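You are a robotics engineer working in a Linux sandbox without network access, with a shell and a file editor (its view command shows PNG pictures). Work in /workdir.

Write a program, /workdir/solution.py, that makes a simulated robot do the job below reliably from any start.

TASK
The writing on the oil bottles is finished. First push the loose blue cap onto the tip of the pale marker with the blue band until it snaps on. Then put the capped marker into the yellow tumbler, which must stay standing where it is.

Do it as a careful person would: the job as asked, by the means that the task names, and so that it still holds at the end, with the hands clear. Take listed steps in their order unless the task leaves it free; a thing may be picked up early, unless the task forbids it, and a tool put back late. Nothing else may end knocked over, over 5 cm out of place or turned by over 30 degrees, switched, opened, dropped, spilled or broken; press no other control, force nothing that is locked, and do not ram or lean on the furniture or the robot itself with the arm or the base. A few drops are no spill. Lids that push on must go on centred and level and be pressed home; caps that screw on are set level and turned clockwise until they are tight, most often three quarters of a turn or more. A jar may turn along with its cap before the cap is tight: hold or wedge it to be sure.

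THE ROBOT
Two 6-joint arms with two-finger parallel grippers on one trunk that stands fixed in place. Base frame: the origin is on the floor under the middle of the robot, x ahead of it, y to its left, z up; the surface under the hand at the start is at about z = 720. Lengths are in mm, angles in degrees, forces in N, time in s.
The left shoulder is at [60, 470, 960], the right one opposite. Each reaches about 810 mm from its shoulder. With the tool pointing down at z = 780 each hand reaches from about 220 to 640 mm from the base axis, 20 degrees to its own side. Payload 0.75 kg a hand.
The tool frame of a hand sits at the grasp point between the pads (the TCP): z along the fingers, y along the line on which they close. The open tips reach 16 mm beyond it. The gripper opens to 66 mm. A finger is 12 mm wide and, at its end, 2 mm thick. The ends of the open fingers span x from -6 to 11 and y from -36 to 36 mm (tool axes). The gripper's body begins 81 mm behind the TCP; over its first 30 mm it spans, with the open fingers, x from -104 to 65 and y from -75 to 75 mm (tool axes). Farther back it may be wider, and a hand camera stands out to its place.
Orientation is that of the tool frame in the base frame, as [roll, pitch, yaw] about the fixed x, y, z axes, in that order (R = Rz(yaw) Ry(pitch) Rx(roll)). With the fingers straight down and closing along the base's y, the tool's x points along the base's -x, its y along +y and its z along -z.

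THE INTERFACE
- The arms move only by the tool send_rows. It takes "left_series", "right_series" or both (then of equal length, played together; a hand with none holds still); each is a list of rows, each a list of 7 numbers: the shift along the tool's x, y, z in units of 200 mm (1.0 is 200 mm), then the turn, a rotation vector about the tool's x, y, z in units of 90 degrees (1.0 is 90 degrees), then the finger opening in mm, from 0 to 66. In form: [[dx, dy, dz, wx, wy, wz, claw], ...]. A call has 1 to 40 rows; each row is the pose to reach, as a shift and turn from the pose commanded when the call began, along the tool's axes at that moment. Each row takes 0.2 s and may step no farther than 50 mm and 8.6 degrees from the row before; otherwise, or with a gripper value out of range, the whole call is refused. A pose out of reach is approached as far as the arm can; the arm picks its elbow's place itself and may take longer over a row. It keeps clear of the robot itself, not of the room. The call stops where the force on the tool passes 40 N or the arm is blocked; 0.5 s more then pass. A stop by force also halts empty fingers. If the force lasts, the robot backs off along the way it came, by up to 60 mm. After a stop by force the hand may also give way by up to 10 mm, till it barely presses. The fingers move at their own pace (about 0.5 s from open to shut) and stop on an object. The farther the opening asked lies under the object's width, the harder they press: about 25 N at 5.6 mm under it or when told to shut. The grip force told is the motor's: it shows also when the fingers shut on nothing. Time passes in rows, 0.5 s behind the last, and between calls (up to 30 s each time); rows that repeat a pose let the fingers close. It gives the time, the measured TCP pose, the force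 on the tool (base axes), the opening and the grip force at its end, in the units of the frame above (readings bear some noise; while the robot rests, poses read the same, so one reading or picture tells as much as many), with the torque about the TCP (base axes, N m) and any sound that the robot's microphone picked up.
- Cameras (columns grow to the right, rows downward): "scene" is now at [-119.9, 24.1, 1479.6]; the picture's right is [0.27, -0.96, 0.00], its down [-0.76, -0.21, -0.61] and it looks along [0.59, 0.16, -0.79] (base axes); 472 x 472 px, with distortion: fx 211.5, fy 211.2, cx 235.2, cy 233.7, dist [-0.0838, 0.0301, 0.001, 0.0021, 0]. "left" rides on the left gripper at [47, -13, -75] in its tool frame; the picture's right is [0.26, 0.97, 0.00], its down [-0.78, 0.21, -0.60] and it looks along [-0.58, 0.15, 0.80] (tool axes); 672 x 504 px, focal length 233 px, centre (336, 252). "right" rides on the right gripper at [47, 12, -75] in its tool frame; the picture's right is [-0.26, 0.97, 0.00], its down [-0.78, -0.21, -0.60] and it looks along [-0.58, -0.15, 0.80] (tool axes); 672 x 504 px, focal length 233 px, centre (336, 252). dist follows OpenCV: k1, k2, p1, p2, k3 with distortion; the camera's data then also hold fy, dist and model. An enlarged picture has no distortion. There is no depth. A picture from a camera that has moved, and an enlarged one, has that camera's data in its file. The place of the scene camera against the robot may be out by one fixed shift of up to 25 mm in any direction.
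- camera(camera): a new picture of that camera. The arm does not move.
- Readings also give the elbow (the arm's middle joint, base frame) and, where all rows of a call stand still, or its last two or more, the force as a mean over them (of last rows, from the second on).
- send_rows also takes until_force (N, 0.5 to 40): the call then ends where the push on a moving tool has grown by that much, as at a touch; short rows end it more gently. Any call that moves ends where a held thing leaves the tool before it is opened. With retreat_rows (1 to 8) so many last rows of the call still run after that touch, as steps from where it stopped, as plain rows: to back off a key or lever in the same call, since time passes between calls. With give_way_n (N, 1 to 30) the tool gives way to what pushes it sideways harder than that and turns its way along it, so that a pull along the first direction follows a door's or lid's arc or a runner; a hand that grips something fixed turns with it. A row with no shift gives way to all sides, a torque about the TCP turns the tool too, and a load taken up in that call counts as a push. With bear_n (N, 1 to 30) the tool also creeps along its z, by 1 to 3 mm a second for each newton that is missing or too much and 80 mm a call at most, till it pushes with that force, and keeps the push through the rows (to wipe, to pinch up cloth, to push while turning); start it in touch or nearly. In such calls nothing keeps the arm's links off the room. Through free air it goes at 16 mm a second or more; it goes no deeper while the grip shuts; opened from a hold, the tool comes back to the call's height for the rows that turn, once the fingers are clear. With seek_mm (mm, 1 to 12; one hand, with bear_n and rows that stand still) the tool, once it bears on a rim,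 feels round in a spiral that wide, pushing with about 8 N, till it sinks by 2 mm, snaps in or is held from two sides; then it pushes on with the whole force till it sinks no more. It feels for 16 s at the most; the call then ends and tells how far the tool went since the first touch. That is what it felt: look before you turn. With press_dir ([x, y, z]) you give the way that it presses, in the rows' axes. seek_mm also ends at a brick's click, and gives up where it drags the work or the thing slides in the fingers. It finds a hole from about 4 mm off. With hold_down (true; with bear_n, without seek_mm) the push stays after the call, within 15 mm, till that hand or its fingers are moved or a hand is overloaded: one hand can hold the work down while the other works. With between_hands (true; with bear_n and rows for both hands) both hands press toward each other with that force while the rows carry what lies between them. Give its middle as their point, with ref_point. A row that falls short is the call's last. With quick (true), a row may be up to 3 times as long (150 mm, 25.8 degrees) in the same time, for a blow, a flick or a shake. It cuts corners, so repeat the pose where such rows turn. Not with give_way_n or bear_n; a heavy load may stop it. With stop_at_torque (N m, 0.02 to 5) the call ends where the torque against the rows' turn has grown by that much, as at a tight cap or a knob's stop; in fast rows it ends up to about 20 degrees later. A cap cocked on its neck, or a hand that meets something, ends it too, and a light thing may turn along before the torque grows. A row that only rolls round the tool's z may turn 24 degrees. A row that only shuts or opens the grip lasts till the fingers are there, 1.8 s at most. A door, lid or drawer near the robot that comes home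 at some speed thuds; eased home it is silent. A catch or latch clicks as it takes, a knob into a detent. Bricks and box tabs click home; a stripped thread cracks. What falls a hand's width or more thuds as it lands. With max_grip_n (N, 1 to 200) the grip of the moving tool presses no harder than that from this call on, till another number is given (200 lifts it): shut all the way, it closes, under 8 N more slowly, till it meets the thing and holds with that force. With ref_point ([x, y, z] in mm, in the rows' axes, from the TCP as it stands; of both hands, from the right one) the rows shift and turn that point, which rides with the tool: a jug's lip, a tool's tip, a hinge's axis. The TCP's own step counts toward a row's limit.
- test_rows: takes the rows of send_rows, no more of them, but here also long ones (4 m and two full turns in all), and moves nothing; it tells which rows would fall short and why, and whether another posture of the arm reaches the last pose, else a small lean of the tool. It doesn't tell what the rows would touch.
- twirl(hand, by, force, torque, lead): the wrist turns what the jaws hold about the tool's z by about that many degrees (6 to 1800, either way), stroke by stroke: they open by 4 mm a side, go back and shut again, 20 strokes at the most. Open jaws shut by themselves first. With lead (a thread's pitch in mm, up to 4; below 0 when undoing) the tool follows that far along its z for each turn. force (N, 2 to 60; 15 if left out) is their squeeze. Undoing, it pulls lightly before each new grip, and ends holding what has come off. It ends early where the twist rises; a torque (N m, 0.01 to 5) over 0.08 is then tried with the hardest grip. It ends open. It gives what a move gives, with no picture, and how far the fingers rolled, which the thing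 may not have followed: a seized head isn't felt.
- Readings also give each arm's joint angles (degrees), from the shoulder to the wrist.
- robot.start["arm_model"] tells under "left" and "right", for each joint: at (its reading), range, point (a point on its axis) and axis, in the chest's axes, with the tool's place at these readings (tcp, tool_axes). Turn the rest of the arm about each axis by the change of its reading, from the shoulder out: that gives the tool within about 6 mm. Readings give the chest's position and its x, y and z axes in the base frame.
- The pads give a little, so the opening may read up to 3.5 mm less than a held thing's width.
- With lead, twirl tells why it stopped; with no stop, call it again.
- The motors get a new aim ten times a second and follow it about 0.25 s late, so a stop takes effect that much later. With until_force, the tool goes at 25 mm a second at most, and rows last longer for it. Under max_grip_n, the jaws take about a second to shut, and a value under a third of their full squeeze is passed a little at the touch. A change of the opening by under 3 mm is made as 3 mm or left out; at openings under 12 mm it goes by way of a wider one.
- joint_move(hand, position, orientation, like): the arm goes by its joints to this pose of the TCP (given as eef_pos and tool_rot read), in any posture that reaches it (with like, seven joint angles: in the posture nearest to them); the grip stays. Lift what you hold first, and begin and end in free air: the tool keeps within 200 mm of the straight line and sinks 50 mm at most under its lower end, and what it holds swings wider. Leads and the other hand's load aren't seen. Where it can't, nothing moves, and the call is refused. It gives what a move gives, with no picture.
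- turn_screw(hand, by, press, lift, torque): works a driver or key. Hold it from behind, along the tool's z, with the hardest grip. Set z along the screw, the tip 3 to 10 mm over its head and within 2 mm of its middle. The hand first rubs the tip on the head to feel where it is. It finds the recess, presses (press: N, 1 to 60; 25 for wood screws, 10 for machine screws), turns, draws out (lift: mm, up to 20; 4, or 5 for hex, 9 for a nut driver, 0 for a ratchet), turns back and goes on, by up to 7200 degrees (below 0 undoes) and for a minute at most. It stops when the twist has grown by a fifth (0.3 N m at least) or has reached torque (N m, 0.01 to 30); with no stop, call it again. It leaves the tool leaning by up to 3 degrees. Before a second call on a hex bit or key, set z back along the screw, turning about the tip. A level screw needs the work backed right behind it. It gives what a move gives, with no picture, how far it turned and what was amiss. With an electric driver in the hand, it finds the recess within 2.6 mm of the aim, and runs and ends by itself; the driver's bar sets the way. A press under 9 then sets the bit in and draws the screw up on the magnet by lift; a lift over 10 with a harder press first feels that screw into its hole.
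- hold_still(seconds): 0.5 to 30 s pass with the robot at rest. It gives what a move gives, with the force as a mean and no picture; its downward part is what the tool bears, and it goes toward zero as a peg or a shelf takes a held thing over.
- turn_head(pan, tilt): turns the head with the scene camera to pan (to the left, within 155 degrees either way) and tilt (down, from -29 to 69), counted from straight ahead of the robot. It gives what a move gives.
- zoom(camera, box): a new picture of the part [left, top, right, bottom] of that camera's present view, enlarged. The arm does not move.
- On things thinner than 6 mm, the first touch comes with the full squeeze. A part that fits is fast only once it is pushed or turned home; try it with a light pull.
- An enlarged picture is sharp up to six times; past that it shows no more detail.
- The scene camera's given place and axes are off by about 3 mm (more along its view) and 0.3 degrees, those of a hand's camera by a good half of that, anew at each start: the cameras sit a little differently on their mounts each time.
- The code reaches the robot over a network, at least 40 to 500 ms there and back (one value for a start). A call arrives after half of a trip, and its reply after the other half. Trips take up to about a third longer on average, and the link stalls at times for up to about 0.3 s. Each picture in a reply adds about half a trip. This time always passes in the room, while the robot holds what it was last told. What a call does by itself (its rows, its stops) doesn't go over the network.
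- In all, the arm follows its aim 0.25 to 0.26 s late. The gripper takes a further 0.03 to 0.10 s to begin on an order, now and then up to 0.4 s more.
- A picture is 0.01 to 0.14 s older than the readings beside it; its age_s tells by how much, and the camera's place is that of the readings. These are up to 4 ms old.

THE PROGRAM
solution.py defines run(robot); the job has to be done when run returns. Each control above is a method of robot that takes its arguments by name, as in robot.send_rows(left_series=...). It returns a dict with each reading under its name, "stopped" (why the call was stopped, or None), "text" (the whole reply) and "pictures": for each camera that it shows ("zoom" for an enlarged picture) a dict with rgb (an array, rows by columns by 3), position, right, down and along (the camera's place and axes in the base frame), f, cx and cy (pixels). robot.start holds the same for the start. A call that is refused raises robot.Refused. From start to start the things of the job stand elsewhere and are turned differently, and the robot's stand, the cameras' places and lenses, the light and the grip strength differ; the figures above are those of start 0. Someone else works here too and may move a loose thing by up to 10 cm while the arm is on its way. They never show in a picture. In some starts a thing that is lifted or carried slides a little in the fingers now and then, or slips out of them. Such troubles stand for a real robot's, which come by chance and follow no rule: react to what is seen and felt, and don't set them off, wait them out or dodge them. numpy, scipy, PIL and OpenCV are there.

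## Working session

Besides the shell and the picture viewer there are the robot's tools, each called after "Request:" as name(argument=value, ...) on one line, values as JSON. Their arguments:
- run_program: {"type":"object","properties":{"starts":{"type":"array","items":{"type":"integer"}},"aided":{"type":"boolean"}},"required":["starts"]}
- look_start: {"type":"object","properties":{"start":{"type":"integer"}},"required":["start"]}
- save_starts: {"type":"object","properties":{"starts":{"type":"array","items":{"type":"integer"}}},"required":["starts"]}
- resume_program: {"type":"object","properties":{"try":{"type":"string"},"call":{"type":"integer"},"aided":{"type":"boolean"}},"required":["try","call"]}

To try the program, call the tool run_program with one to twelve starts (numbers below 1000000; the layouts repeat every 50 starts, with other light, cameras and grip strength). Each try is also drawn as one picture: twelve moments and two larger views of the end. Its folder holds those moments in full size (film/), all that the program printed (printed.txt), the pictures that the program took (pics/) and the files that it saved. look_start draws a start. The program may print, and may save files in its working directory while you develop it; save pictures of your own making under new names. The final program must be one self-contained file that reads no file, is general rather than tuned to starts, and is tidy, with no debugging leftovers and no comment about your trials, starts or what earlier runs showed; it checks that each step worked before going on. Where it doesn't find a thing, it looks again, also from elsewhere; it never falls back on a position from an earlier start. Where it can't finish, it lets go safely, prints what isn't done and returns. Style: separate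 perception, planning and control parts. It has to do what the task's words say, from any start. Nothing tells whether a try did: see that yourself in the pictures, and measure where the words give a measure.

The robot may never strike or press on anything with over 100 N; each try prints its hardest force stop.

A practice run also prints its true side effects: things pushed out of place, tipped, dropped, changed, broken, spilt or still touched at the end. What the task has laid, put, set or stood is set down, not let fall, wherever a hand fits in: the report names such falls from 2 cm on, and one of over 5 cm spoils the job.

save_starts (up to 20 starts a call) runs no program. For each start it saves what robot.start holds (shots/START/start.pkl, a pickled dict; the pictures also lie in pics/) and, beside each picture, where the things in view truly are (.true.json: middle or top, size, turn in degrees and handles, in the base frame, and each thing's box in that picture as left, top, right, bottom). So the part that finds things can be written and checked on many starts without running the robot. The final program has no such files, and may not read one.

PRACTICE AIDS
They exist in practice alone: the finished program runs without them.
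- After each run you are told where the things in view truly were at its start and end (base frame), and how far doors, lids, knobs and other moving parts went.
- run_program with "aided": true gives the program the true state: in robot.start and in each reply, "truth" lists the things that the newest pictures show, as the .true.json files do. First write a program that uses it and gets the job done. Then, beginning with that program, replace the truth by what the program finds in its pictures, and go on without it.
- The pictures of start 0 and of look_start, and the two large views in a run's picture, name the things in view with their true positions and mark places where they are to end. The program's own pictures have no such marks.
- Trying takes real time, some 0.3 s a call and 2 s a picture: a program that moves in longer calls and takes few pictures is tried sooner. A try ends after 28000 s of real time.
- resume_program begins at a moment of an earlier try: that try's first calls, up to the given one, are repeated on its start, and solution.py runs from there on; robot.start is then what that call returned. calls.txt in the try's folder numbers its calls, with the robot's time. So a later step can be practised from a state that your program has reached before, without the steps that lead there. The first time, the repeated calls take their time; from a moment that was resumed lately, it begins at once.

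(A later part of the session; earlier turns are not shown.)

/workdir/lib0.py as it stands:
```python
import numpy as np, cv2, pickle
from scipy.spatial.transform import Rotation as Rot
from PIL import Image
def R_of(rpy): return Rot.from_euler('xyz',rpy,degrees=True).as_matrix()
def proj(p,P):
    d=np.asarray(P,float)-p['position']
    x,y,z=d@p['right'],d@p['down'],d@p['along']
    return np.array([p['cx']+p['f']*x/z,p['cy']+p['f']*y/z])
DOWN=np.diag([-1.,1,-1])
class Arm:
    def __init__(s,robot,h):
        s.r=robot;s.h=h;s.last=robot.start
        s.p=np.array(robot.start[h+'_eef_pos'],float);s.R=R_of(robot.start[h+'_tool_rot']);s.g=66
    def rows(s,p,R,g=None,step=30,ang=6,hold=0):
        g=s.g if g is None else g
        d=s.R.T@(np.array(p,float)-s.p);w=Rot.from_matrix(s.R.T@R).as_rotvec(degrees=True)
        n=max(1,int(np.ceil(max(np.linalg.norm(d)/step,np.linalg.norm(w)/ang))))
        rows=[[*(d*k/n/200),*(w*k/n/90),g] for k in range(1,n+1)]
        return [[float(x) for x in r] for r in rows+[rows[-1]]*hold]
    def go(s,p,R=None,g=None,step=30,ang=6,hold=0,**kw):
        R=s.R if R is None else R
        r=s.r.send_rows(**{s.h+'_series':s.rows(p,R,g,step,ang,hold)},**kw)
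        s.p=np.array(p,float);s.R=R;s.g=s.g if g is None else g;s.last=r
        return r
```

```bash
cd /workdir; ls -R runs/003_start0; cat runs/003_start0/calls.txt; head -c 3000 runs/003_start0/printed.txt; python3 - <<'E'
from PIL import Image
import numpy as np,glob
fs=sorted(glob.glob('/workdir/runs/003_start0/**/z_*.png',recursive=True));print(fs)
ims=[np.array(Image.open(f).resize((672,504))) for f in fs]
ims.append(np.zeros_like(ims[0]))
Image.fromarray(np.vstack([np.hstack(ims[:3]),np.hstack(ims[3:6])])).save('/workdir/tmp/a.png')
E
```

```text
runs/003_start0:
calls.txt
film
film.png
pics
printed.txt
solution.py
z_cap.png
z_cap2.png
z_mk.png
z_mk2.png
z_scene.png

runs/003_start0/film:
00_0s.png
01_0s.png
02_6s.png
03_6s.png
04_6s.png
05_6s.png
06_12s.png
07_12s.png
08_12s.png
09_12s.png
10_12s.png
11_12s.png

runs/003_start0/pics:
000_left.json
000_left.png
000_right.json
000_right.png
000_scene.json
000_scene.png
001_zoom.json
001_zoom.png
003_right.json
003_right.png
004_zoom.json
004_zoom.png
007_right.json
007_right.png
008_zoom.json
008_zoom.png
010_right.json
010_right.png
011_zoom.json
011_zoom.png
012_zoom.json
012_zoom.png
1 0.2 s zoom
2 3.1 s send_rows
3 3.5 s camera
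4 4.0 s zoom
5 6.0 s send_rows
6 6.4 s camera
7 7.0 s zoom
8 9.6 s send_rows
9 10.1 s camera
10 10.8 s zoom
11 11.7 s zoom
[{'name': 'blue marker', 'centre': [352.0, 59.0, 729.0], 'size': [18.0, 18.0, 130.0], 'yaw': -2.0, 'tilt': 90, 'foot_top_z': [717.0, 741.0]}, {'name': 'yellow tumbler', 'centre': [386.0, 231.0, 791.0], 'size': [92.0, 92.0, 141.0], 'yaw': 48.0, 'tilt': 0, 'foot_top_z': [720.0, 861.0]}, {'name': 'blue marker cap', 'centre': [340.0, -121.0, 738.0], 'size': [22.0, 19.0, 36.0], 'yaw': -90.0, 'tilt': 0, 'foot_top_z': [720.0, 756.0]}]
5.15 times; it has an f, cx and cy of its own
{'position': array([-119.9,   24.1, 1479.6]), 'right': array([ 0.2666, -0.9638,  0.    ]), 'down': array([-0.7609, -0.2104, -0.6139]), 'along': array([ 0.5917,  0.1636, -0.7894]), 'f': 1089.3, 'cx': 6.5, 'cy': 90.1, 'age_s': 0.093} (472, 472, 3)
clock: 3.1
left_eef_pos: [361.9, 209.7, 1047.6]
left_tool_rot: [179.6, -0.5, 179.9]
left_force: [-0.4, -1.1, 1.0]
left_ft_torque: [0.1, -0.03, 0.0]
left_gripper_width: 65.9
left_gripper_force: 0.0
left_joint angles: [40.8, 8.1, 0.0, 82.2, 0.1, 90.5, 40.6]
left_elbow: [137.1, 403.9, 1249.1]
right_eef_pos: [321.1, -115.6, 836.9]
right_tool_rot: [179.4, 0.3, -179.8]
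right_force: [2.3, 2.9, 5.4]
right_ft_torque: [-0.32, 0.16, 0.01]
right_gripper_width: 65.9
right_gripper_force: 0.1
right_joint angles: [53.6, 26.6, 0.0, 96.8, 0.1, 56.0, 53.3]
right_elbow: [171.1, -319.0, 1201.9]
right joints allow a turn about the tool's z of: [120.0, -220.0]
chest position: [0.1, 0.1, 960.0]
chest axes: [[1.0, 0.0, 0.0], [0.0, 1.0, 0.0], [0.0, 0.0, 1.0]]
head pan, tilt: [15.5, 52.1] dict_keys(['stopped', 'text', 'clock', 'left_eef_pos', 'left_tool_rot', 'left_force', 'left_ft_torque', 'left_gripper_width', 'left_gripper_force', 'left_joint angles', 'left_elbow', 'right_eef_pos', 'right_tool_rot', 'right_force', 'right_ft_torque', 'right_gripper_width', 'right_gripper_force', 'right_joint angles', 'right_elbow', "right joints allow a turn about the tool's z of", 'chest position', 'chest axes', 'head pan, tilt', 'truth', 'pictures']) dict_keys([])
taken dict_keys(['stopped', 'text', 'taken', 'truth', 'pictures'])
5.60 times; it has an f, cx and cy of its own
{'position': array([ 273. , -104.7,  910. ]), 'right': array([0.253 , 0.9675, 0.0104]), 'down': array([ 0.773 , -0.2086,  0.5992]), 'along': array([ 0.5819, -0.1435, -0.8005]), 'f': 1302.7, 'cx': 347.2, 'cy': 604.8, 'age_s': 0.117} (504, 672, 3)
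clock: 6.0
left_eef_pos: [361.9, 209.7, 1047.6]
left_tool_rot: [179.6, -0.5, 180.0]
left_force: [-0.1, -0.5, 0.0]
left_ft_torque: [0.06, -0.04, 0.01]
left_gripper_width: 65.9
left_gripper_force: 0.1
left_joint angles: [40.7, 8.1, 0.0, 82.2, 0.1, 90.5, 40.6]
left_elbow: [137.1, 403.9, 1249.1]
right_eef_pos: [376.4, -118.8, 803.7]
right_tool_rot: [179.5, 0.0, 179.9]
right_force: [-11.3, -12.2, 2.3]
right_ft_torque: [-0.04, -0.1, 0.01]
right_gripper_width: 65.9
right_gripper_force: 0.1
right_joint angles: [47.8, 35.3, 0.0, 88.5, 0.5, 55.8, 47.6]
right_elbow: [209.1, -305.0, 1169.9]
right joints allow a turn about the tool's z of: [120.0, -220.0]
chest position: [0.1,['/workdir/runs/003_start0/z_cap.png', '/workdir/runs/003_start0/z_cap2.png', '/workdir/runs/003_start0/z_mk.png', '/workdir/runs/003_start0/z_mk2.png', '/workdir/runs/003_start0/z_scene.png']
```

View /workdir/tmp/a.png

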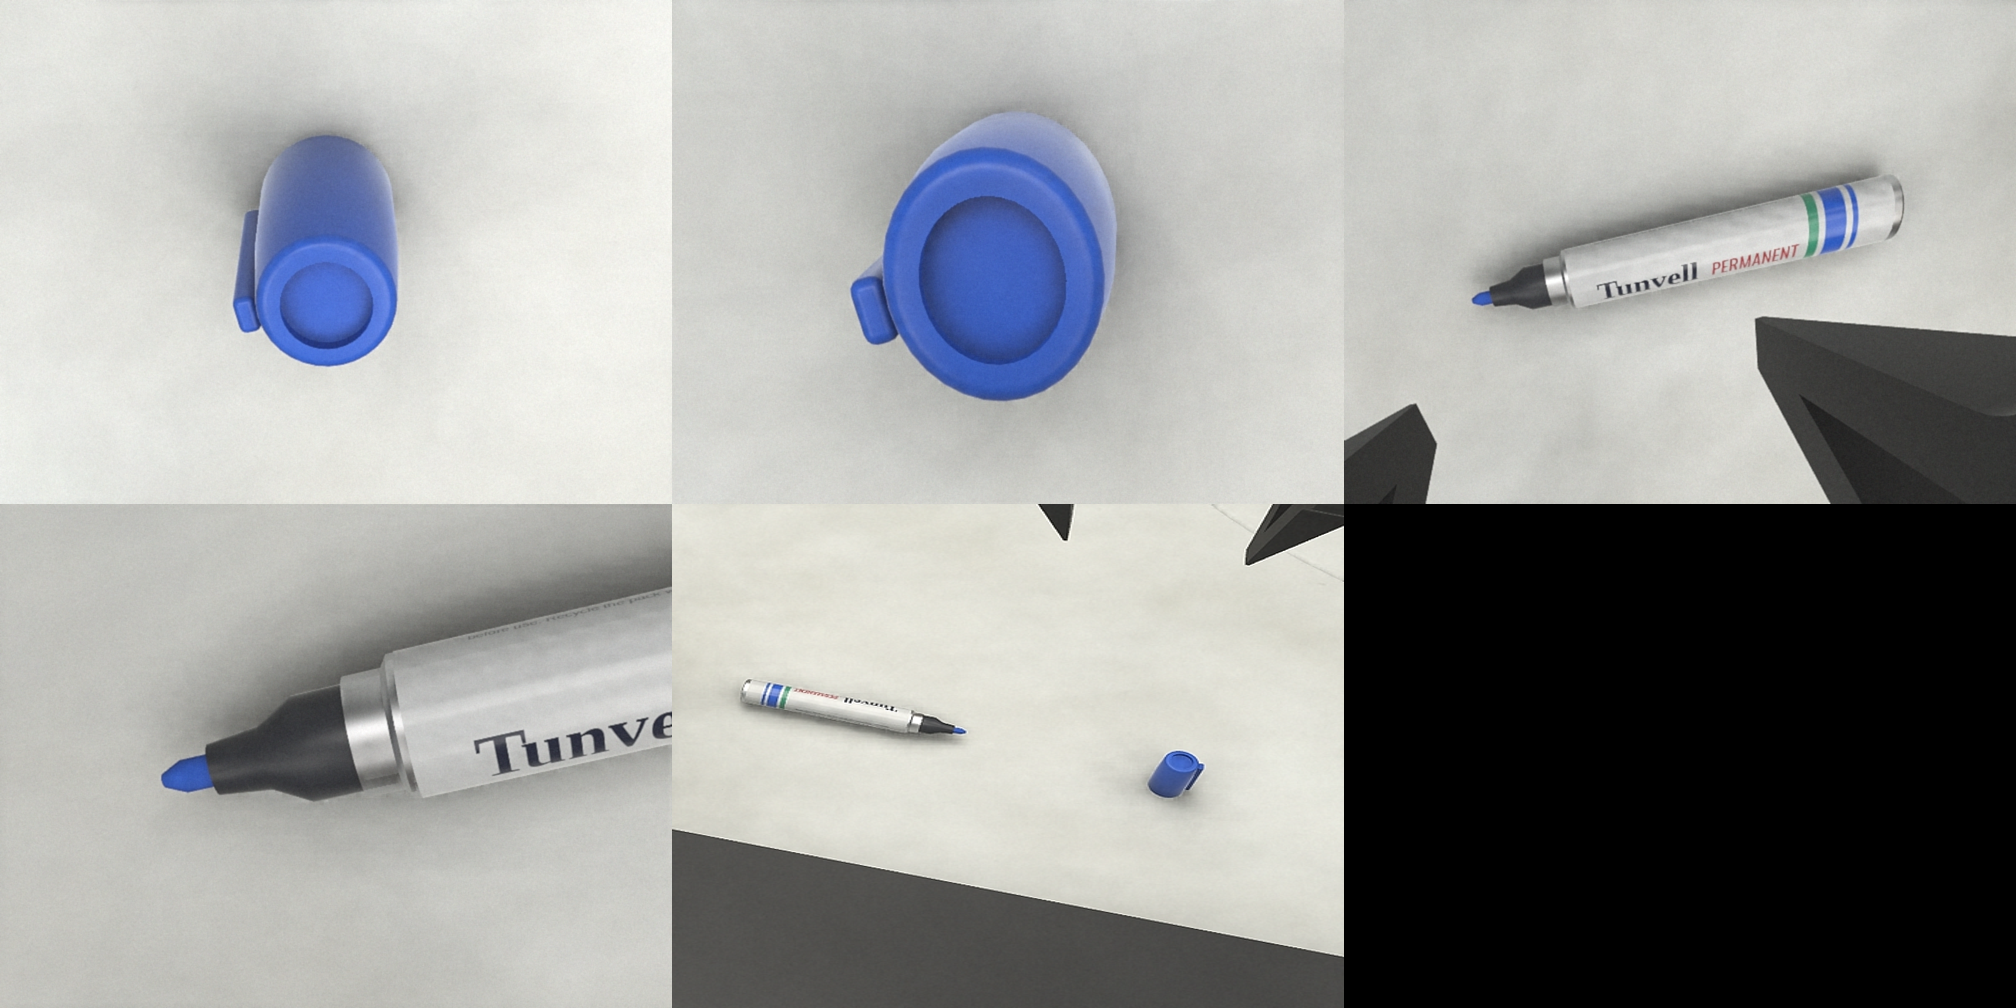

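```bash
cd /workdir; cat > tmp/e1.py <<'E'
import pickle,json,numpy as np,cv2
np.set_printoptions(precision=1,suppress=True,linewidth=200)
def proj(p,P):
    d=np.asarray(P,float)-p['position']
    x,y,z=d@p['right'],d@p['down'],d@p['along']
    x/=z;y/=z
    if 'dist' in p:
        k1,k2,p1,p2,k3=p['dist'];r=x*x+y*y;s=1+k1*r+k2*r*r+k3*r**3
        x,y=x*s+2*p1*x*y+p2*(r+2*x*x),y*s+p1*(r+2*y*y)+2*p2*x*y
    return np.array([p['cx']+p['f']*x,p['cy']+p.get('fy',p['f'])*y]),z
for s in range(20):
    d=pickle.load(open(f'shots/{s}/start.pkl','rb'))
    T={o['name']:o for o in json.load(open(f'shots/{s}/pics/000_scene.true.json'))['things']}
    out=f'{s:2d} '
    for c in ['scene','left','right']:
        p=d['pictures'][c];im=p['rgb'].astype(float)
        u,z=proj(p,T['blue marker cap']['centre'])
        m=((im[...,2]-im[...,0]>45)&(im[...,2]>1.25*im[...,1])).astype(np.uint8)
        n,l,st,ce=cv2.connectedComponentsWithStats(m)
        k=[i for i in range(1,n) if st[i,4]>15 and np.linalg.norm(ce[i]-u)<45]
        if k:
            i=max(k,key=lambda i:st[i,4]);e=ce[i]+.5-u
            out+=f'{c} f={p["f"]:.0f} err px {e} mm {e*z/p["f"]} | '
        else: out+=f'{c} - | '
    print(out,d['pictures']['scene']['position'])
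for s in range(0,20,3):
    d=pickle.load(open(f'shots/{s}/start.pkl','rb'))
    from scipy.spatial.transform import Rotation as Rot
    for h in ['left','right']:
        R=Rot.from_euler('xyz',d[h+'_tool_rot'],degrees=True).as_matrix();p=d['pictures'][h]
        print(s,h,d[h+'_eef_pos'],d[h+'_tool_rot'],R.T@(p['position']-d[h+'_eef_pos']),np.round(R.T@p['along'],3).tolist(),p['f'],p['rgb'].shape,'dist' in p)
E
python3 tmp/e1.py
```

```text
 0 scene f=212 err px [ 1.  -3.1] mm [  4.  -12.1] | left f=233 err px [ 2.9 20.4] mm [ 3.5 24.1] | right f=233 err px [-2.4 -4.7] mm [-3.9 -7.7] |  [-119.9   24.1 1479.6]
 1 scene f=198 err px [2.7 0.9] mm [11.5  4.1] | left f=233 err px [7.5 3.9] mm [13.3  6.9] | right f=233 err px [7.5 4.4] mm [12.9  7.6] |  [-114.8   28.9 1487.8]
 2 scene f=200 err px [-4.4 -1.5] mm [-18.5  -6.3] | left f=233 err px [-33.5 -12.4] mm [-40.2 -14.9] | right f=233 err px [ -3.6 -13. ] mm [ -5.8 -20.7] |  [-129.5   23.8 1469.7]
 3 scene f=211 err px [-2.9 -3.6] mm [-11.9 -14.8] | left - | right f=233 err px [-12.4   0.5] mm [-19.9   0.8] |  [-126.7    3.5 1469.1]
 4 scene f=246 err px [ 1.4 -5.2] mm [  5.  -18.8] | left f=233 err px [-19.8  -2.6] mm [-25.6  -3.3] | right f=233 err px [ -4.9 -16. ] mm [ -9.5 -31.1] |  [-114.2   11.4 1483.4]
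 5 scene f=234 err px [2.8 1. ] mm [10.   3.6] | left f=233 err px [-20.5  -9.5] mm [-28.4 -13.2] | right f=233 err px [-6.9 16.1] mm [-11.2  26.3] |  [-111.2   19.1 1489.4]
 6 scene f=247 err px [-4.7 -1.3] mm [-17.   -4.7] | left f=233 err px [6.7 3.3] mm [12.3  6. ] | right f=233 err px [4.5 5.9] mm [ 7.7 10.1] |  [-126.9  -11.1 1469.4]
 7 scene f=217 err px [-3.2 -1.6] mm [-13.   -6.3] | left f=233 err px [  1.7 -15.1] mm [  2.2 -20. ] | right f=233 err px [ 5.8 -6. ] mm [ 9.1 -9.5] |  [-110.6    7.  1487.8]
 8 scene f=218 err px [3.2 0.7] mm [12.5  2.6] | left - | right f=233 err px [10.2 -2.2] mm [15.  -3.3] |  [-122.5   -3.8 1473.2]
 9 scene f=194 err px [-4.3 -0.6] mm [-19.1  -2.6] | left - | right f=233 err px [-5.2  0. ] mm [-7.6  0.1] |  [-128.3    9.3 1468. ]
10 scene f=242 err px [ 3.4 -1.4] mm [12.6 -5.3] | left f=233 err px [-24.4 -35.1] mm [-40.3 -58. ] | right f=233 err px [5.7 5.9] mm [9.1 9.4] |  [-124.2    0.5 1471.4]
11 scene f=211 err px [-2.5  1. ] mm [-10.4   4.1] | left f=233 err px [-5.2  5.3] mm [-8.8  8.9] | right f=233 err px [ -0.9 -15.3] mm [ -1.5 -24.7] |  [-105.7   -4.7 1495.4]
12 scene f=245 err px [-3.6 -0.3] mm [-12.1  -0.9] | left f=233 err px [11.6 12.7] mm [18.3 20. ] | right f=233 err px [-0.6  7.5] mm [-0.9 12.2] |  [-107.7   16.3 1494.1]
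13 scene f=205 err px [3.5 1.1] mm [14.2  4.6] | left f=233 err px [-15.7 -25.4] mm [-22.8 -36.8] | right f=233 err px [12.9 -4.3] mm [22.3 -7.4] |  [-120.3   27.  1480.2]
14 scene f=257 err px [ 2.7 -4.5] mm [  8.9 -14.6] | left f=233 err px [22.4 25.7] mm [29.3 33.6] | right f=233 err px [ -0.6 -12.4] mm [ -1.  -21.9] |  [-108.8   11.  1491. ]
15 scene f=252 err px [ 2.5 -4.5] mm [  8.3 -15.2] | left f=233 err px [31.4 -2.9] mm [50.7 -4.7] | right f=233 err px [ 1.3 11.8] mm [ 2.1 19.3] |  [-109.1    1.1 1489.7]
16 scene f=211 err px [-3.4 -1.7] mm [-14.5  -7.4] | left f=233 err px [-10.1 -21.3] mm [-13.2 -27.8] | right f=233 err px [-0.8 -9.3] mm [ -1.3 -14.9] |  [-114.6  -19.2 1484.7]
17 scene f=190 err px [ 1.2 -2.2] mm [ 5.1 -9.7] | left - | right f=233 err px [12.2 -0.4] mm [18.2 -0.5] |  [-117.5    7.4 1479. ]
18 scene f=242 err px [ 2.9 -1.6] mm [10.9 -5.9] | left f=233 err px [-8.7 -9.4] mm [-11.6 -12.5] | right f=233 err px [-3.  -4.7] mm [-5.4 -8.4] |  [-125.     2.4 1470.6]
19 scene f=197 err px [-2.9 -0.5] mm [-13.3  -2.4] | left f=233 err px [-8.8  1.7] mm [-12.4   2.3] | right f=233 err px [5.9 6.4] mm [11.4 12.4] |  [-125.8    1.  1469.8]
0 left [362.0, 209.7, 1047.7] [179.6, -0.5, 179.9] [ 47.5 -11.1 -75.6] [-0.577, 0.153, 0.802] 232.6 (504, 672, 3) False
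0 right [285.9, -48.8, 1046.2] [-179.3, -0.3, -180.0] [ 47.5  11.9 -74.2] [-0.577, -0.153, 0.803] 232.6 (504, 672, 3) False
3 left [417.7, 369.9, 1091.7] [179.7, -0.6, 179.9] [ 48.6 -11.  -75.5] [-0.576, 0.153, 0.803] 232.6 (504, 672, 3) False
3 right [287.3, -38.0, 1046.1] [-179.3, -0.4, -179.9] [ 47.1  11.7 -73.6] [-0.577, -0.153, 0.802] 232.6 (504, 672, 3) False
6 left [259.2, 131.4, 1108.9] [179.5, -0.3, 180.0] [ 49.1 -12.5 -75.5] [-0.576, 0.152, 0.803] 232.6 (504, 672, 3) False
6 right [315.2, -161.3, 1076.6] [-179.5, -0.4, -179.9] [ 46.3  12.  -74. ] [-0.577, -0.155, 0.802] 232.6 (504, 672, 3) False
9 left [385.1, 255.5, 1047.5] [179.6, -0.5, 180.0] [ 49.2 -12.4 -75.3] [-0.578, 0.153, 0.802] 232.6 (504, 672, 3) False
9 right [336.5, -110.6, 1046.9] [-179.4, -0.5, -179.9] [ 46.4  11.9 -74. ] [-0.578, -0.152, 0.802] 232.6 (504, 672, 3) False
12 left [304.1, 182.0, 1118.3] [179.5, -0.4, -180.0] [ 48.4 -12.3 -75. ] [-0.576, 0.154, 0.803] 232.6 (504, 672, 3) False
12 right [281.9, -68.4, 1047.0] [-179.4, -0.3, -180.0] [ 46.6  12.2 -74.4] [-0.576, -0.151, 0.803] 232.6 (504, 672, 3) False
15 left [291.2, 202.3, 1123.0] [179.5, -0.4, 180.0] [ 46.5 -10.7 -75.2] [-0.578, 0.152, 0.802] 232.6 (504, 672, 3) False
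15 right [279.9, -75.5, 1046.9] [-179.4, -0.3, 180.0] [ 47.6  12.2 -74.3] [-0.577, -0.152, 0.803] 232.6 (504, 672, 3) False
18 left [358.3, 216.1, 1048.1] [179.7, -0.4, 179.9] [ 45.7 -13.2 -75.3] [-0.578, 0.155, 0.801] 232.6 (504, 672, 3) False
18 right [283.8, -61.6, 1071.0] [-179.2, -0.4, 180.0] [ 47.6  13.4 -74.3] [-0.578, -0.15, 0.802] 232.6 (504, 672, 3) False
```

```bash
cd /workdir; cat lib0.py > solution.py; cat >> solution.py <<'E'
np.set_printoptions(precision=1,suppress=True,linewidth=200)
def zoom_at(robot,cam,pic,P,half,name):
    u=proj(pic,P); a=pic['rgb'].shape[0]/pic['rgb'].shape[1]
    z=robot.zoom(camera=cam,box=[int(u[0]-half),int(u[1]-half*a),int(u[0]+half),int(u[1]+half*a)])
    pickle.dump(z['pictures']['zoom'],open(name+'.pkl','wb'))
def Rz(a): return Rot.from_euler('z',a,degrees=True).as_matrix()
def Rx(a): return Rot.from_euler('x',a,degrees=True).as_matrix()
def Ry(a): return Rot.from_euler('y',a,degrees=True).as_matrix()
def run(robot):
    A=Arm(robot,'right')
    A.p=np.array(A.p); 
    sc=robot.start['pictures']['scene']
    def show(tag,r): print(tag,A.p,np.array(r['right_eef_pos'])-A.p,r['right_tool_rot'],r['right_force'],r['right_joint angles'],r['right_gripper_width'],r['stopped'],r['clock'])
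    r=A.go([330,-100,900],A.R);show('a',r)
    for k in range(4):
        r=A.go(A.p+[0,1,0]);show('y+',r)
    for k in range(5):
        r=A.go(A.p+[0,-1,0]);show('y-',r)
    for k in range(5):
        r=A.go(A.p+[1,0,0]);show('x+',r)
    for k in range(5):
        r=A.go(A.p+[0,0,1]);show('z+',r)
    for k in range(5):
        r=A.go(A.p+[0,0,-1]);show('z-',r)
    r=robot.hold_still(seconds=2);show('hold',r)
    i=0
    for R,g in [(Rx(90)@DOWN,66),(Rx(90)@DOWN@Rz(-45),66),(Rx(90)@DOWN@Rz(-135),66),(Rx(90)@DOWN@Rz(-135),0)]:
        r=A.go([380,40,930],R,g,hold=3);show('pose',r)
        zoom_at(robot,'scene',sc,A.p-R[:,2]*70,62,f'g{i}')
        pickle.dump({k:v for k,v in r.items()},open(f'r{i}.pkl','wb'))
        c=robot.camera(camera='right');pickle.dump(c['pictures']['right'],open(f'h{i}.pkl','wb'))
        i+=1
E
```

```text
(no output)
```

Request:
run_program(starts=[0])

```text
start 0: the program ran to its end; ended at 51 s after 38 calls; force stops 0; side effects: none; picture: runs/004_start0/film.png
truly, at the start (base frame, mm): blue marker middle [352.0, 59.0, 729.0], turned -2.0 degrees; yellow tumbler middle [386.0, 231.0, 791.0], turned 48.0 degrees; blue marker cap middle [340.0, -121.0, 738.0], turned -90.0 degrees
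truly, at the end (base frame, mm): blue marker middle [352.0, 59.0, 729.0], turned -2.0 degrees; yellow tumbler middle [386.0, 231.0, 791.0], turned 48.0 degrees; blue marker cap middle [340.0, -121.0, 738.0], turned -90.0 degrees
, 24.9, 0.0, 85.8, 0.0, 69.9, 53.7] 65.9 None 14.5
x+ [ 333. -101.  900.] [-0.9  0.4  1.6] [-179.5, -0.3, 180.0] [-1.4, -2.0, 0.8] [53.6, 24.9, 0.0, 85.8, 0.0, 69.9, 53.6] 65.9 None 15.6
x+ [ 334. -101.  900.] [-1.5  0.1  1.6] [-179.5, -0.3, 180.0] [-2.8, -3.5, 1.8] [53.6, 24.9, 0.0, 85.8, 0.0, 69.9, 53.5] 65.9 None 16.8
x+ [ 335. -101.  900.] [-1.4 -0.6  1.5] [-179.5, -0.3, 180.0] [-8.0, -8.9, -1.3] [53.4, 24.9, 0.0, 85.8, 0.0, 69.9, 53.4] 65.9 None 17.9
z+ [ 335. -101.  901.] [-1.2 -0.4  0.6] [-179.6, -0.3, 180.0] [-9.2, -11.0, -3.3] [53.4, 24.9, 0.0, 85.7, 0.0, 69.9, 53.4] 65.9 None 19.1
z+ [ 335. -101.  902.] [-1.  -0.2 -0.2] [-179.6, -0.3, 180.0] [-8.4, -10.3, -2.2] [53.4, 24.9, 0.0, 85.7, 0.0, 69.9, 53.4] 65.9 None 20.2
z+ [ 335. -101.  903.] [-1.1 -0.4 -1. ] [-179.5, -0.3, 180.0] [-6.9, -9.6, -3.9] [53.4, 24.9, 0.0, 85.6, 0.0, 70.1, 53.4] 65.9 None 21.4
z+ [ 335. -101.  904.] [-0.7  0.5  0.3] [-179.5, -0.3, 180.0] [-7.4, -9.4, -3.0] [53.4, 24.9, 0.0, 85.2, 0.0, 70.5, 53.4] 65.9 None 22.6
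z+ [ 335. -101.  905.] [-0.6  0.6 -0.5] [-179.5, -0.3, 180.0] [-5.8, -7.4, -2.2] [53.4, 24.9, 0.0, 85.1, 0.0, 70.6, 53.4] 65.9 None 23.8
z- [ 335. -101.  904.] [-0.5  0.7  0.6] [-179.6, -0.3, 180.0] [-5.3, -6.8, -1.3] [53.4, 24.9, 0.0, 85.1, 0.0, 70.6, 53.4] 65.9 None 24.9
z- [ 335. -101.  903.] [-0.4  0.8  1.7] [-179.6, -0.3, 180.0] [-0.5, -0.2, 1.2] [53.4, 24.9, 0.0, 85.0, 0.0, 70.6, 53.3] 65.9 None 26.1
z- [ 335. -101.  902.] [-0.4  0.9  2.6] [-179.6, -0.3, 180.0] [1.2, 1.4, 3.1] [53.4, 24.9, 0.0, 85.1, 0.0, 70.5, 53.4] 65.9 None 27.3
z- [ 335. -101.  901.] [0.1 1.4 3.6] [-179.8, -0.2, -180.0] [4.2, 6.4, 4.8] [53.4, 24.9, 0.0, 85.1, 0.0, 70.3, 53.3] 65.9 None 28.4
z- [ 335. -101.  900.] [0.  1.5 4.1] [-179.8, -0.1, -180.0] [4.3, 5.9, 4.4] [53.4, 24.9, 0.0, 85.2, 0.0, 70.1, 53.3] 65.9 None 29.6
hold [ 335. -101.  900.] [-0.3  1.1  3.3] [-179.8, -0.1, -180.0] [2.7, 4.2, 3.6] [53.4, 25.0, 0.0, 85.3, 0.0, 70.0, 53.3] 65.9 None 32.5
pose [380.  40. 930.] [ 0.5 -1.3  3.9] [90.0, -0.2, 179.7] [-8.6, -9.4, 5.4] [44.0, 40.0, 0.0, 96.6, 125.3, 61.3, -55.7] 65.9 None 37.2
pose [380.  40. 930.] [-0.3  0.   3.6] [89.8, 44.9, 179.8] [-9.0, -8.3, 5.2] [44.2, 40.2, 0.0, 96.4, 125.3, 61.4, -100.8] 65.9 None 41.6
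pose [380.  40. 930.] [-0.3  1.2  4.1] [-89.7, 60.2, 0.4] [-9.8, -10.4, 3.0] [44.2, 40.2, 0.0, 96.0, 125.0, 61.3, -175.4] 65.9 None 46.5
pose [380.  40. 930.] [-0.4  1.6  3.9] [-89.9, 59.9, 0.3] [-5.1, -6.1, 2.6] [44.2, 40.3, 0.0, 95.9, 124.8, 61.3, -175.5] 0.0 None 49.9
```

```bash
cd /workdir; head -14 runs/004_start0/printed.txt; python3 - <<'E'
from PIL import Image
import numpy as np,pickle,cv2
ims=[]
for i in range(4):
    p=pickle.load(open(f'/workdir/runs/004_start0/g{i}.pkl','rb'))
    im=(255*(p['rgb']/255.)**0.6).astype(np.uint8);ims.append(cv2.resize(im,(660,660),interpolation=cv2.INTER_CUBIC))
Image.fromarray(np.vstack([np.hstack(ims[:2]),np.hstack(ims[2:])])).save('/workdir/tmp/a.png')
E
```

```text
a [ 330. -100.  900.] [0.6 2.8 4.7] [-179.8, -0.1, 180.0] [4.1, 5.3, 4.5] [54.1, 24.7, 0.0, 85.4, 0.0, 70.1, 54.1] 65.9 None 1.9
y+ [330. -99. 900.] [0.4 1.5 3.9] [-179.8, -0.1, 180.0] [-2.0, -2.2, 2.1] [54.0, 24.7, 0.0, 85.5, 0.0, 69.9, 54.0] 65.9 None 3.1
y+ [330. -98. 900.] [0.4 0.5 3.8] [-179.8, -0.1, 180.0] [-4.8, -6.8, 0.8] [54.0, 24.7, 0.0, 85.5, 0.0, 69.9, 54.0] 65.9 None 4.2
y+ [330. -97. 900.] [ 0.5 -0.4  3.8] [-179.8, -0.1, 180.0] [-6.8, -10.8, -1.4] [54.0, 24.8, 0.0, 85.5, 0.0, 69.9, 54.0] 65.9 None 5.3
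y+ [330. -96. 900.] [ 0.1 -0.7  3.8] [-179.8, -0.1, 180.0] [-8.6, -15.3, -1.6] [54.1, 24.8, 0.0, 85.4, 0.0, 70.0, 54.0] 65.9 None 6.5
y- [330. -97. 900.] [0.1 0.5 3.9] [-179.9, -0.1, 180.0] [-4.8, -6.5, 0.2] [54.1, 24.8, 0.0, 85.4, 0.0, 70.0, 54.0] 65.9 None 7.6
y- [330. -98. 900.] [0.2 1.5 3.9] [-179.9, -0.1, 180.0] [-3.2, -2.8, 1.3] [54.1, 24.8, 0.0, 85.4, 0.0, 70.0, 54.0] 65.9 None 8.8
y- [330. -99. 900.] [0.1 2.4 3.6] [-179.8, -0.1, 180.0] [3.8, 5.3, 5.0] [54.1, 24.9, 0.0, 85.4, 0.0, 70.0, 54.0] 65.9 None 9.9
y- [ 330. -100.  900.] [-0.1  2.2  2.4] [-179.6, -0.2, 180.0] [4.6, 8.4, 3.0] [54.1, 24.9, 0.0, 85.6, 0.0, 70.0, 54.0] 65.9 None 11.2
y- [ 330. -101.  900.] [0.3 1.8 1.7] [-179.5, -0.3, 180.0] [5.1, 7.9, 2.2] [53.9, 24.9, 0.0, 85.8, 0.0, 69.9, 53.9] 65.9 None 12.3
x+ [ 331. -101.  900.] [-0.2  1.3  1.5] [-179.5, -0.3, 180.0] [1.0, 4.2, 1.3] [53.8, 24.9, 0.0, 85.8, 0.0, 69.9, 53.8] 65.9 None 13.4
x+ [ 332. -101.  900.] [-1.1  1.1  1.3] [-179.5, -0.3, 180.0] [2.0, 3.4, 1.1] [53.8, 24.9, 0.0, 85.8, 0.0, 69.9, 53.7] 65.9 None 14.5
x+ [ 333. -101.  900.] [-0.9  0.4  1.6] [-179.5, -0.3, 180.0] [-1.4, -2.0, 0.8] [53.6, 24.9, 0.0, 85.8, 0.0, 69.9, 53.6] 65.9 None 15.6
x+ [ 334. -101.  900.] [-1.5  0.1  1.6] [-179.5, -0.3, 180.0] [-2.8, -3.5, 1.8] [53.6, 24.9, 0.0, 85.8, 0.0, 69.9, 53.5] 65.9 None 16.8
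```

View /workdir/tmp/a.png

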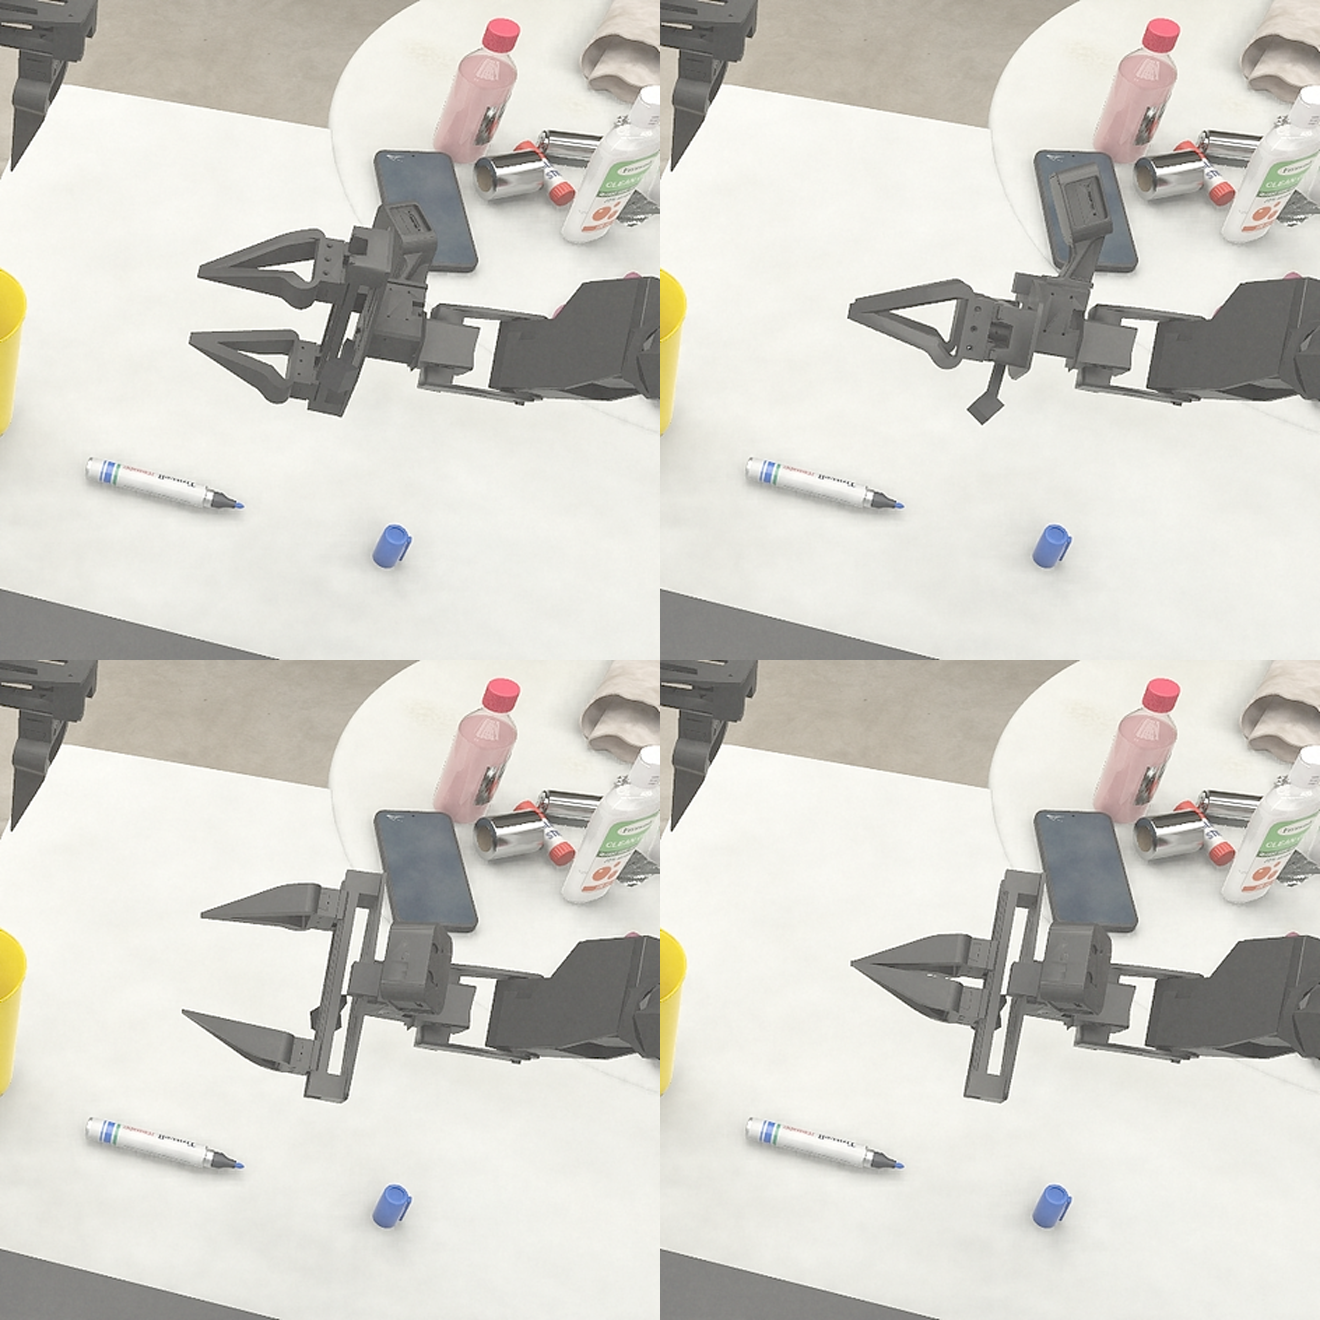

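```bash
cd /workdir; cat > tmp/e2.py <<'E'
import sys;sys.path.insert(0,'/workdir')
from lib0 import *
def rect(p,O,a,b,ra,rb,s):
    A,B=np.meshgrid(np.arange(*ra,1/s),np.arange(*rb,1/s))
    P=O+A[...,None]*a+B[...,None]*b-p['position']
    z=P@p['along'];u=p['cx']+p['f']*(P@p['right'])/z-.5;v=p['cy']+p['f']*(P@p['down'])/z-.5
    u[z<1]=-10
    im=cv2.remap((255*(p['rgb']/255.)**0.55).astype(np.uint8),u.astype('f4'),v.astype('f4'),cv2.INTER_CUBIC)
    st=10 if s>4 else 20
    for x in range(int(np.ceil(ra[0]/st)*st),ra[1],st):
        X=int((x-ra[0])*s);cv2.line(im,(X,0),(X,im.shape[0]),(255,0,0) if x==0 else (0,160,255),1);cv2.putText(im,str(x),(X+1,10),0,.35,(200,0,0))
    for x in range(int(np.ceil(rb[0]/st)*st),rb[1],st):
        X=int((x-rb[0])*s);cv2.line(im,(0,X),(im.shape[1],X),(255,0,0) if x==0 else (0,160,255),1);cv2.putText(im,str(x),(1,X-1),0,.35,(200,0,0))
    return im
D='/workdir/runs/004_start0/'
L=lambda n:pickle.load(open(D+n+'.pkl','rb'))
r=L('r0');R=R_of(r['right_tool_rot']);O=np.array(r['right_eef_pos']);h=L('h0')
a=rect(h,O-33*R[:,1],R[:,2],R[:,0],(-70,25),(-35,35),7)
b=rect(h,O+33*R[:,1],R[:,2],R[:,0],(-70,25),(-35,35),7)
r=L('r1');R=R_of(r['right_tool_rot']);O=np.array(r['right_eef_pos'])
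c=rect(L('g1'),O,R[:,2],R[:,0],(-230,36),(-130,110),2.5)
r=L('r2');R=R_of(r['right_tool_rot']);O=np.array(r['right_eef_pos'])
d=rect(L('g2'),O,R[:,2],R[:,1],(-230,36),(-120,120),2.5)
Image.fromarray(np.vstack([np.hstack([a,b]),np.hstack([c,d])])).save('/workdir/tmp/a.png')
E
python3 tmp/e2.py
```

```text
(no output)
```

View /workdir/tmp/a.png

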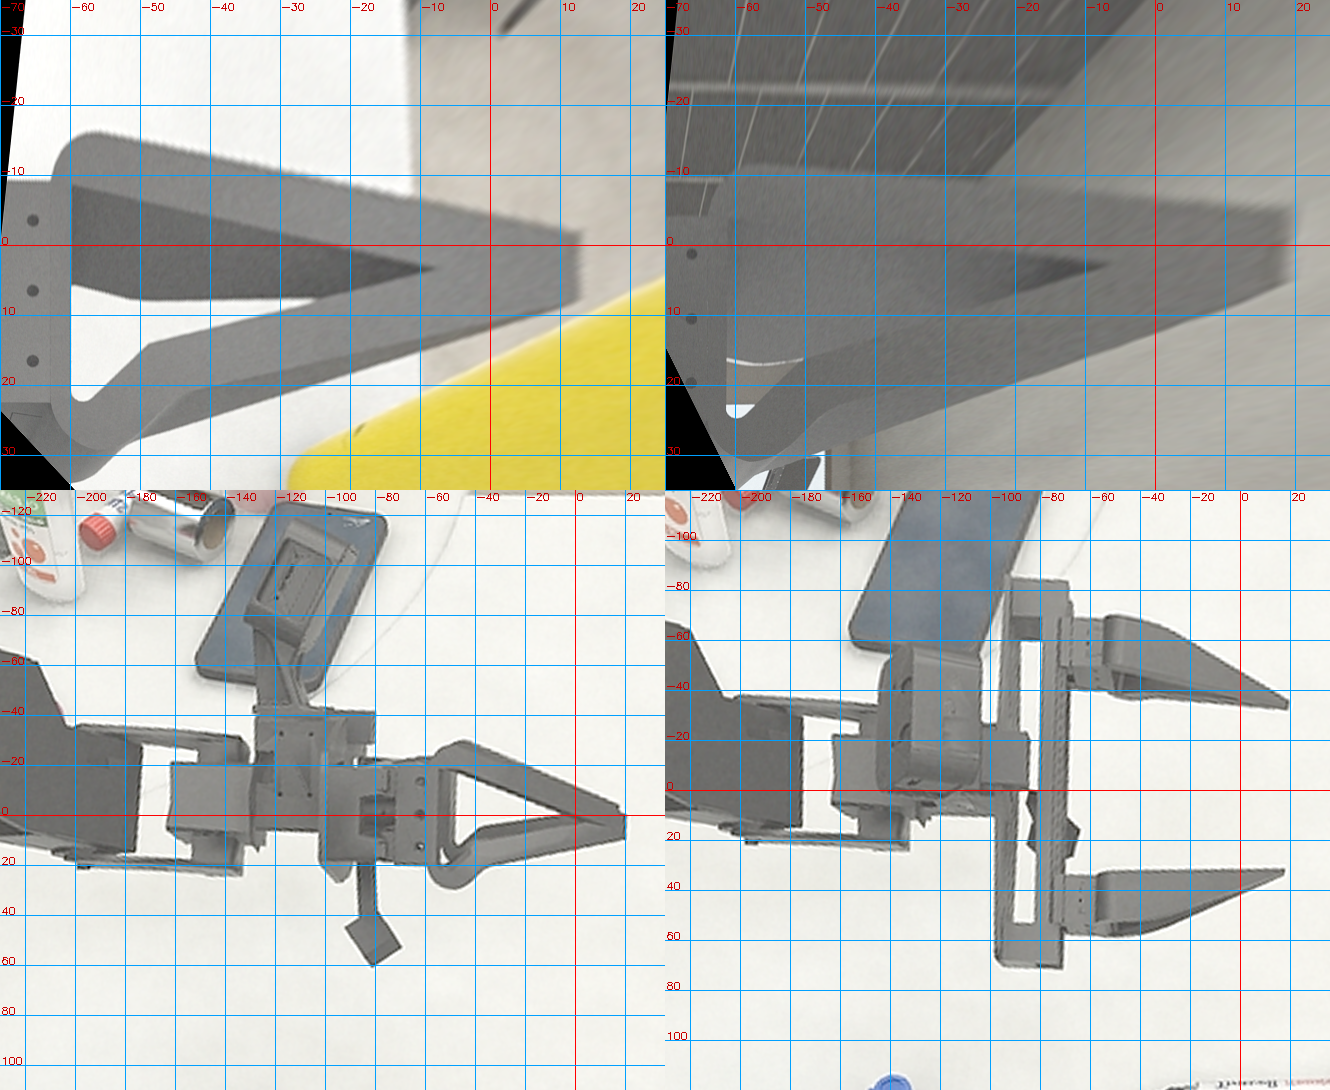

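```bash
cd /workdir; cat > tmp/e3.py <<'E'
import sys,json;sys.path.insert(0,'/workdir')
from lib0 import *
def load(n):
    p={k:np.array(v) for k,v in json.load(open(n+'.json')).items()};p['rgb']=np.array(Image.open(n+'.png').convert('RGB'));return p
def rect(p,O,a,ra,rb,s,st=5):
    v=O-p['position'];b=np.cross(v,a);b/=np.linalg.norm(b)
    A,B=np.meshgrid(np.arange(*ra,1/s),np.arange(*rb,1/s))
    P=O+A[...,None]*a+B[...,None]*b-p['position']
    z=P@p['along'];u=p['cx']+p['f']*(P@p['right'])/z-.5;v=p['cy']+p['f']*(P@p['down'])/z-.5
    im=cv2.remap(p['rgb'],u.astype('f4'),v.astype('f4'),cv2.INTER_CUBIC)
    for x in range(int(np.ceil(ra[0]/st)*st),ra[1],st):
        X=int((x-ra[0])*s);cv2.line(im,(X,0),(X,im.shape[0]),(255,0,0) if x==0 else (0,160,255),1);cv2.putText(im,str(x),(X+1,10),0,.35,(200,0,0))
    for x in range(int(np.ceil(rb[0]/st)*st),rb[1],st):
        X=int((x-rb[0])*s);cv2.line(im,(0,X),(im.shape[1],X),(255,0,0) if x==0 else (0,160,255),1);cv2.putText(im,str(x),(1,X-1),0,.35,(200,0,0))
    return im
def hit(p,u,z):
    d=p['along']+p['right']*(u[0]-p['cx'])/p['f']+p['down']*(u[1]-p['cy'])/p['f']
    return p['position']+d*(z-p['position'][2])/d[2]
D='/workdir/runs/003_start0/pics/'
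p=load(D+'011_zoom');q=load(D+'012_zoom')
tip=hit(p,(1471-1344,300),729);rear=hit(p,(1895-1344,205),729);print(tip,rear,np.linalg.norm(tip-rear))
a=(rear-tip)/np.linalg.norm(rear-tip)
A=rect(p,tip,a,(-5,140),(-13,13),11)
B=rect(q,tip,a,(-5,53),(-13,13),27.5,2)
Image.fromarray(np.vstack([A,B[:,:A.shape[1]]])).save('/workdir/tmp/a.png')
E
python3 tmp/e3.py
```

```text
[348.51495514  -8.76654909 729.        ] [354.91414873 121.96257026 729.        ] 130.88564598804805
```

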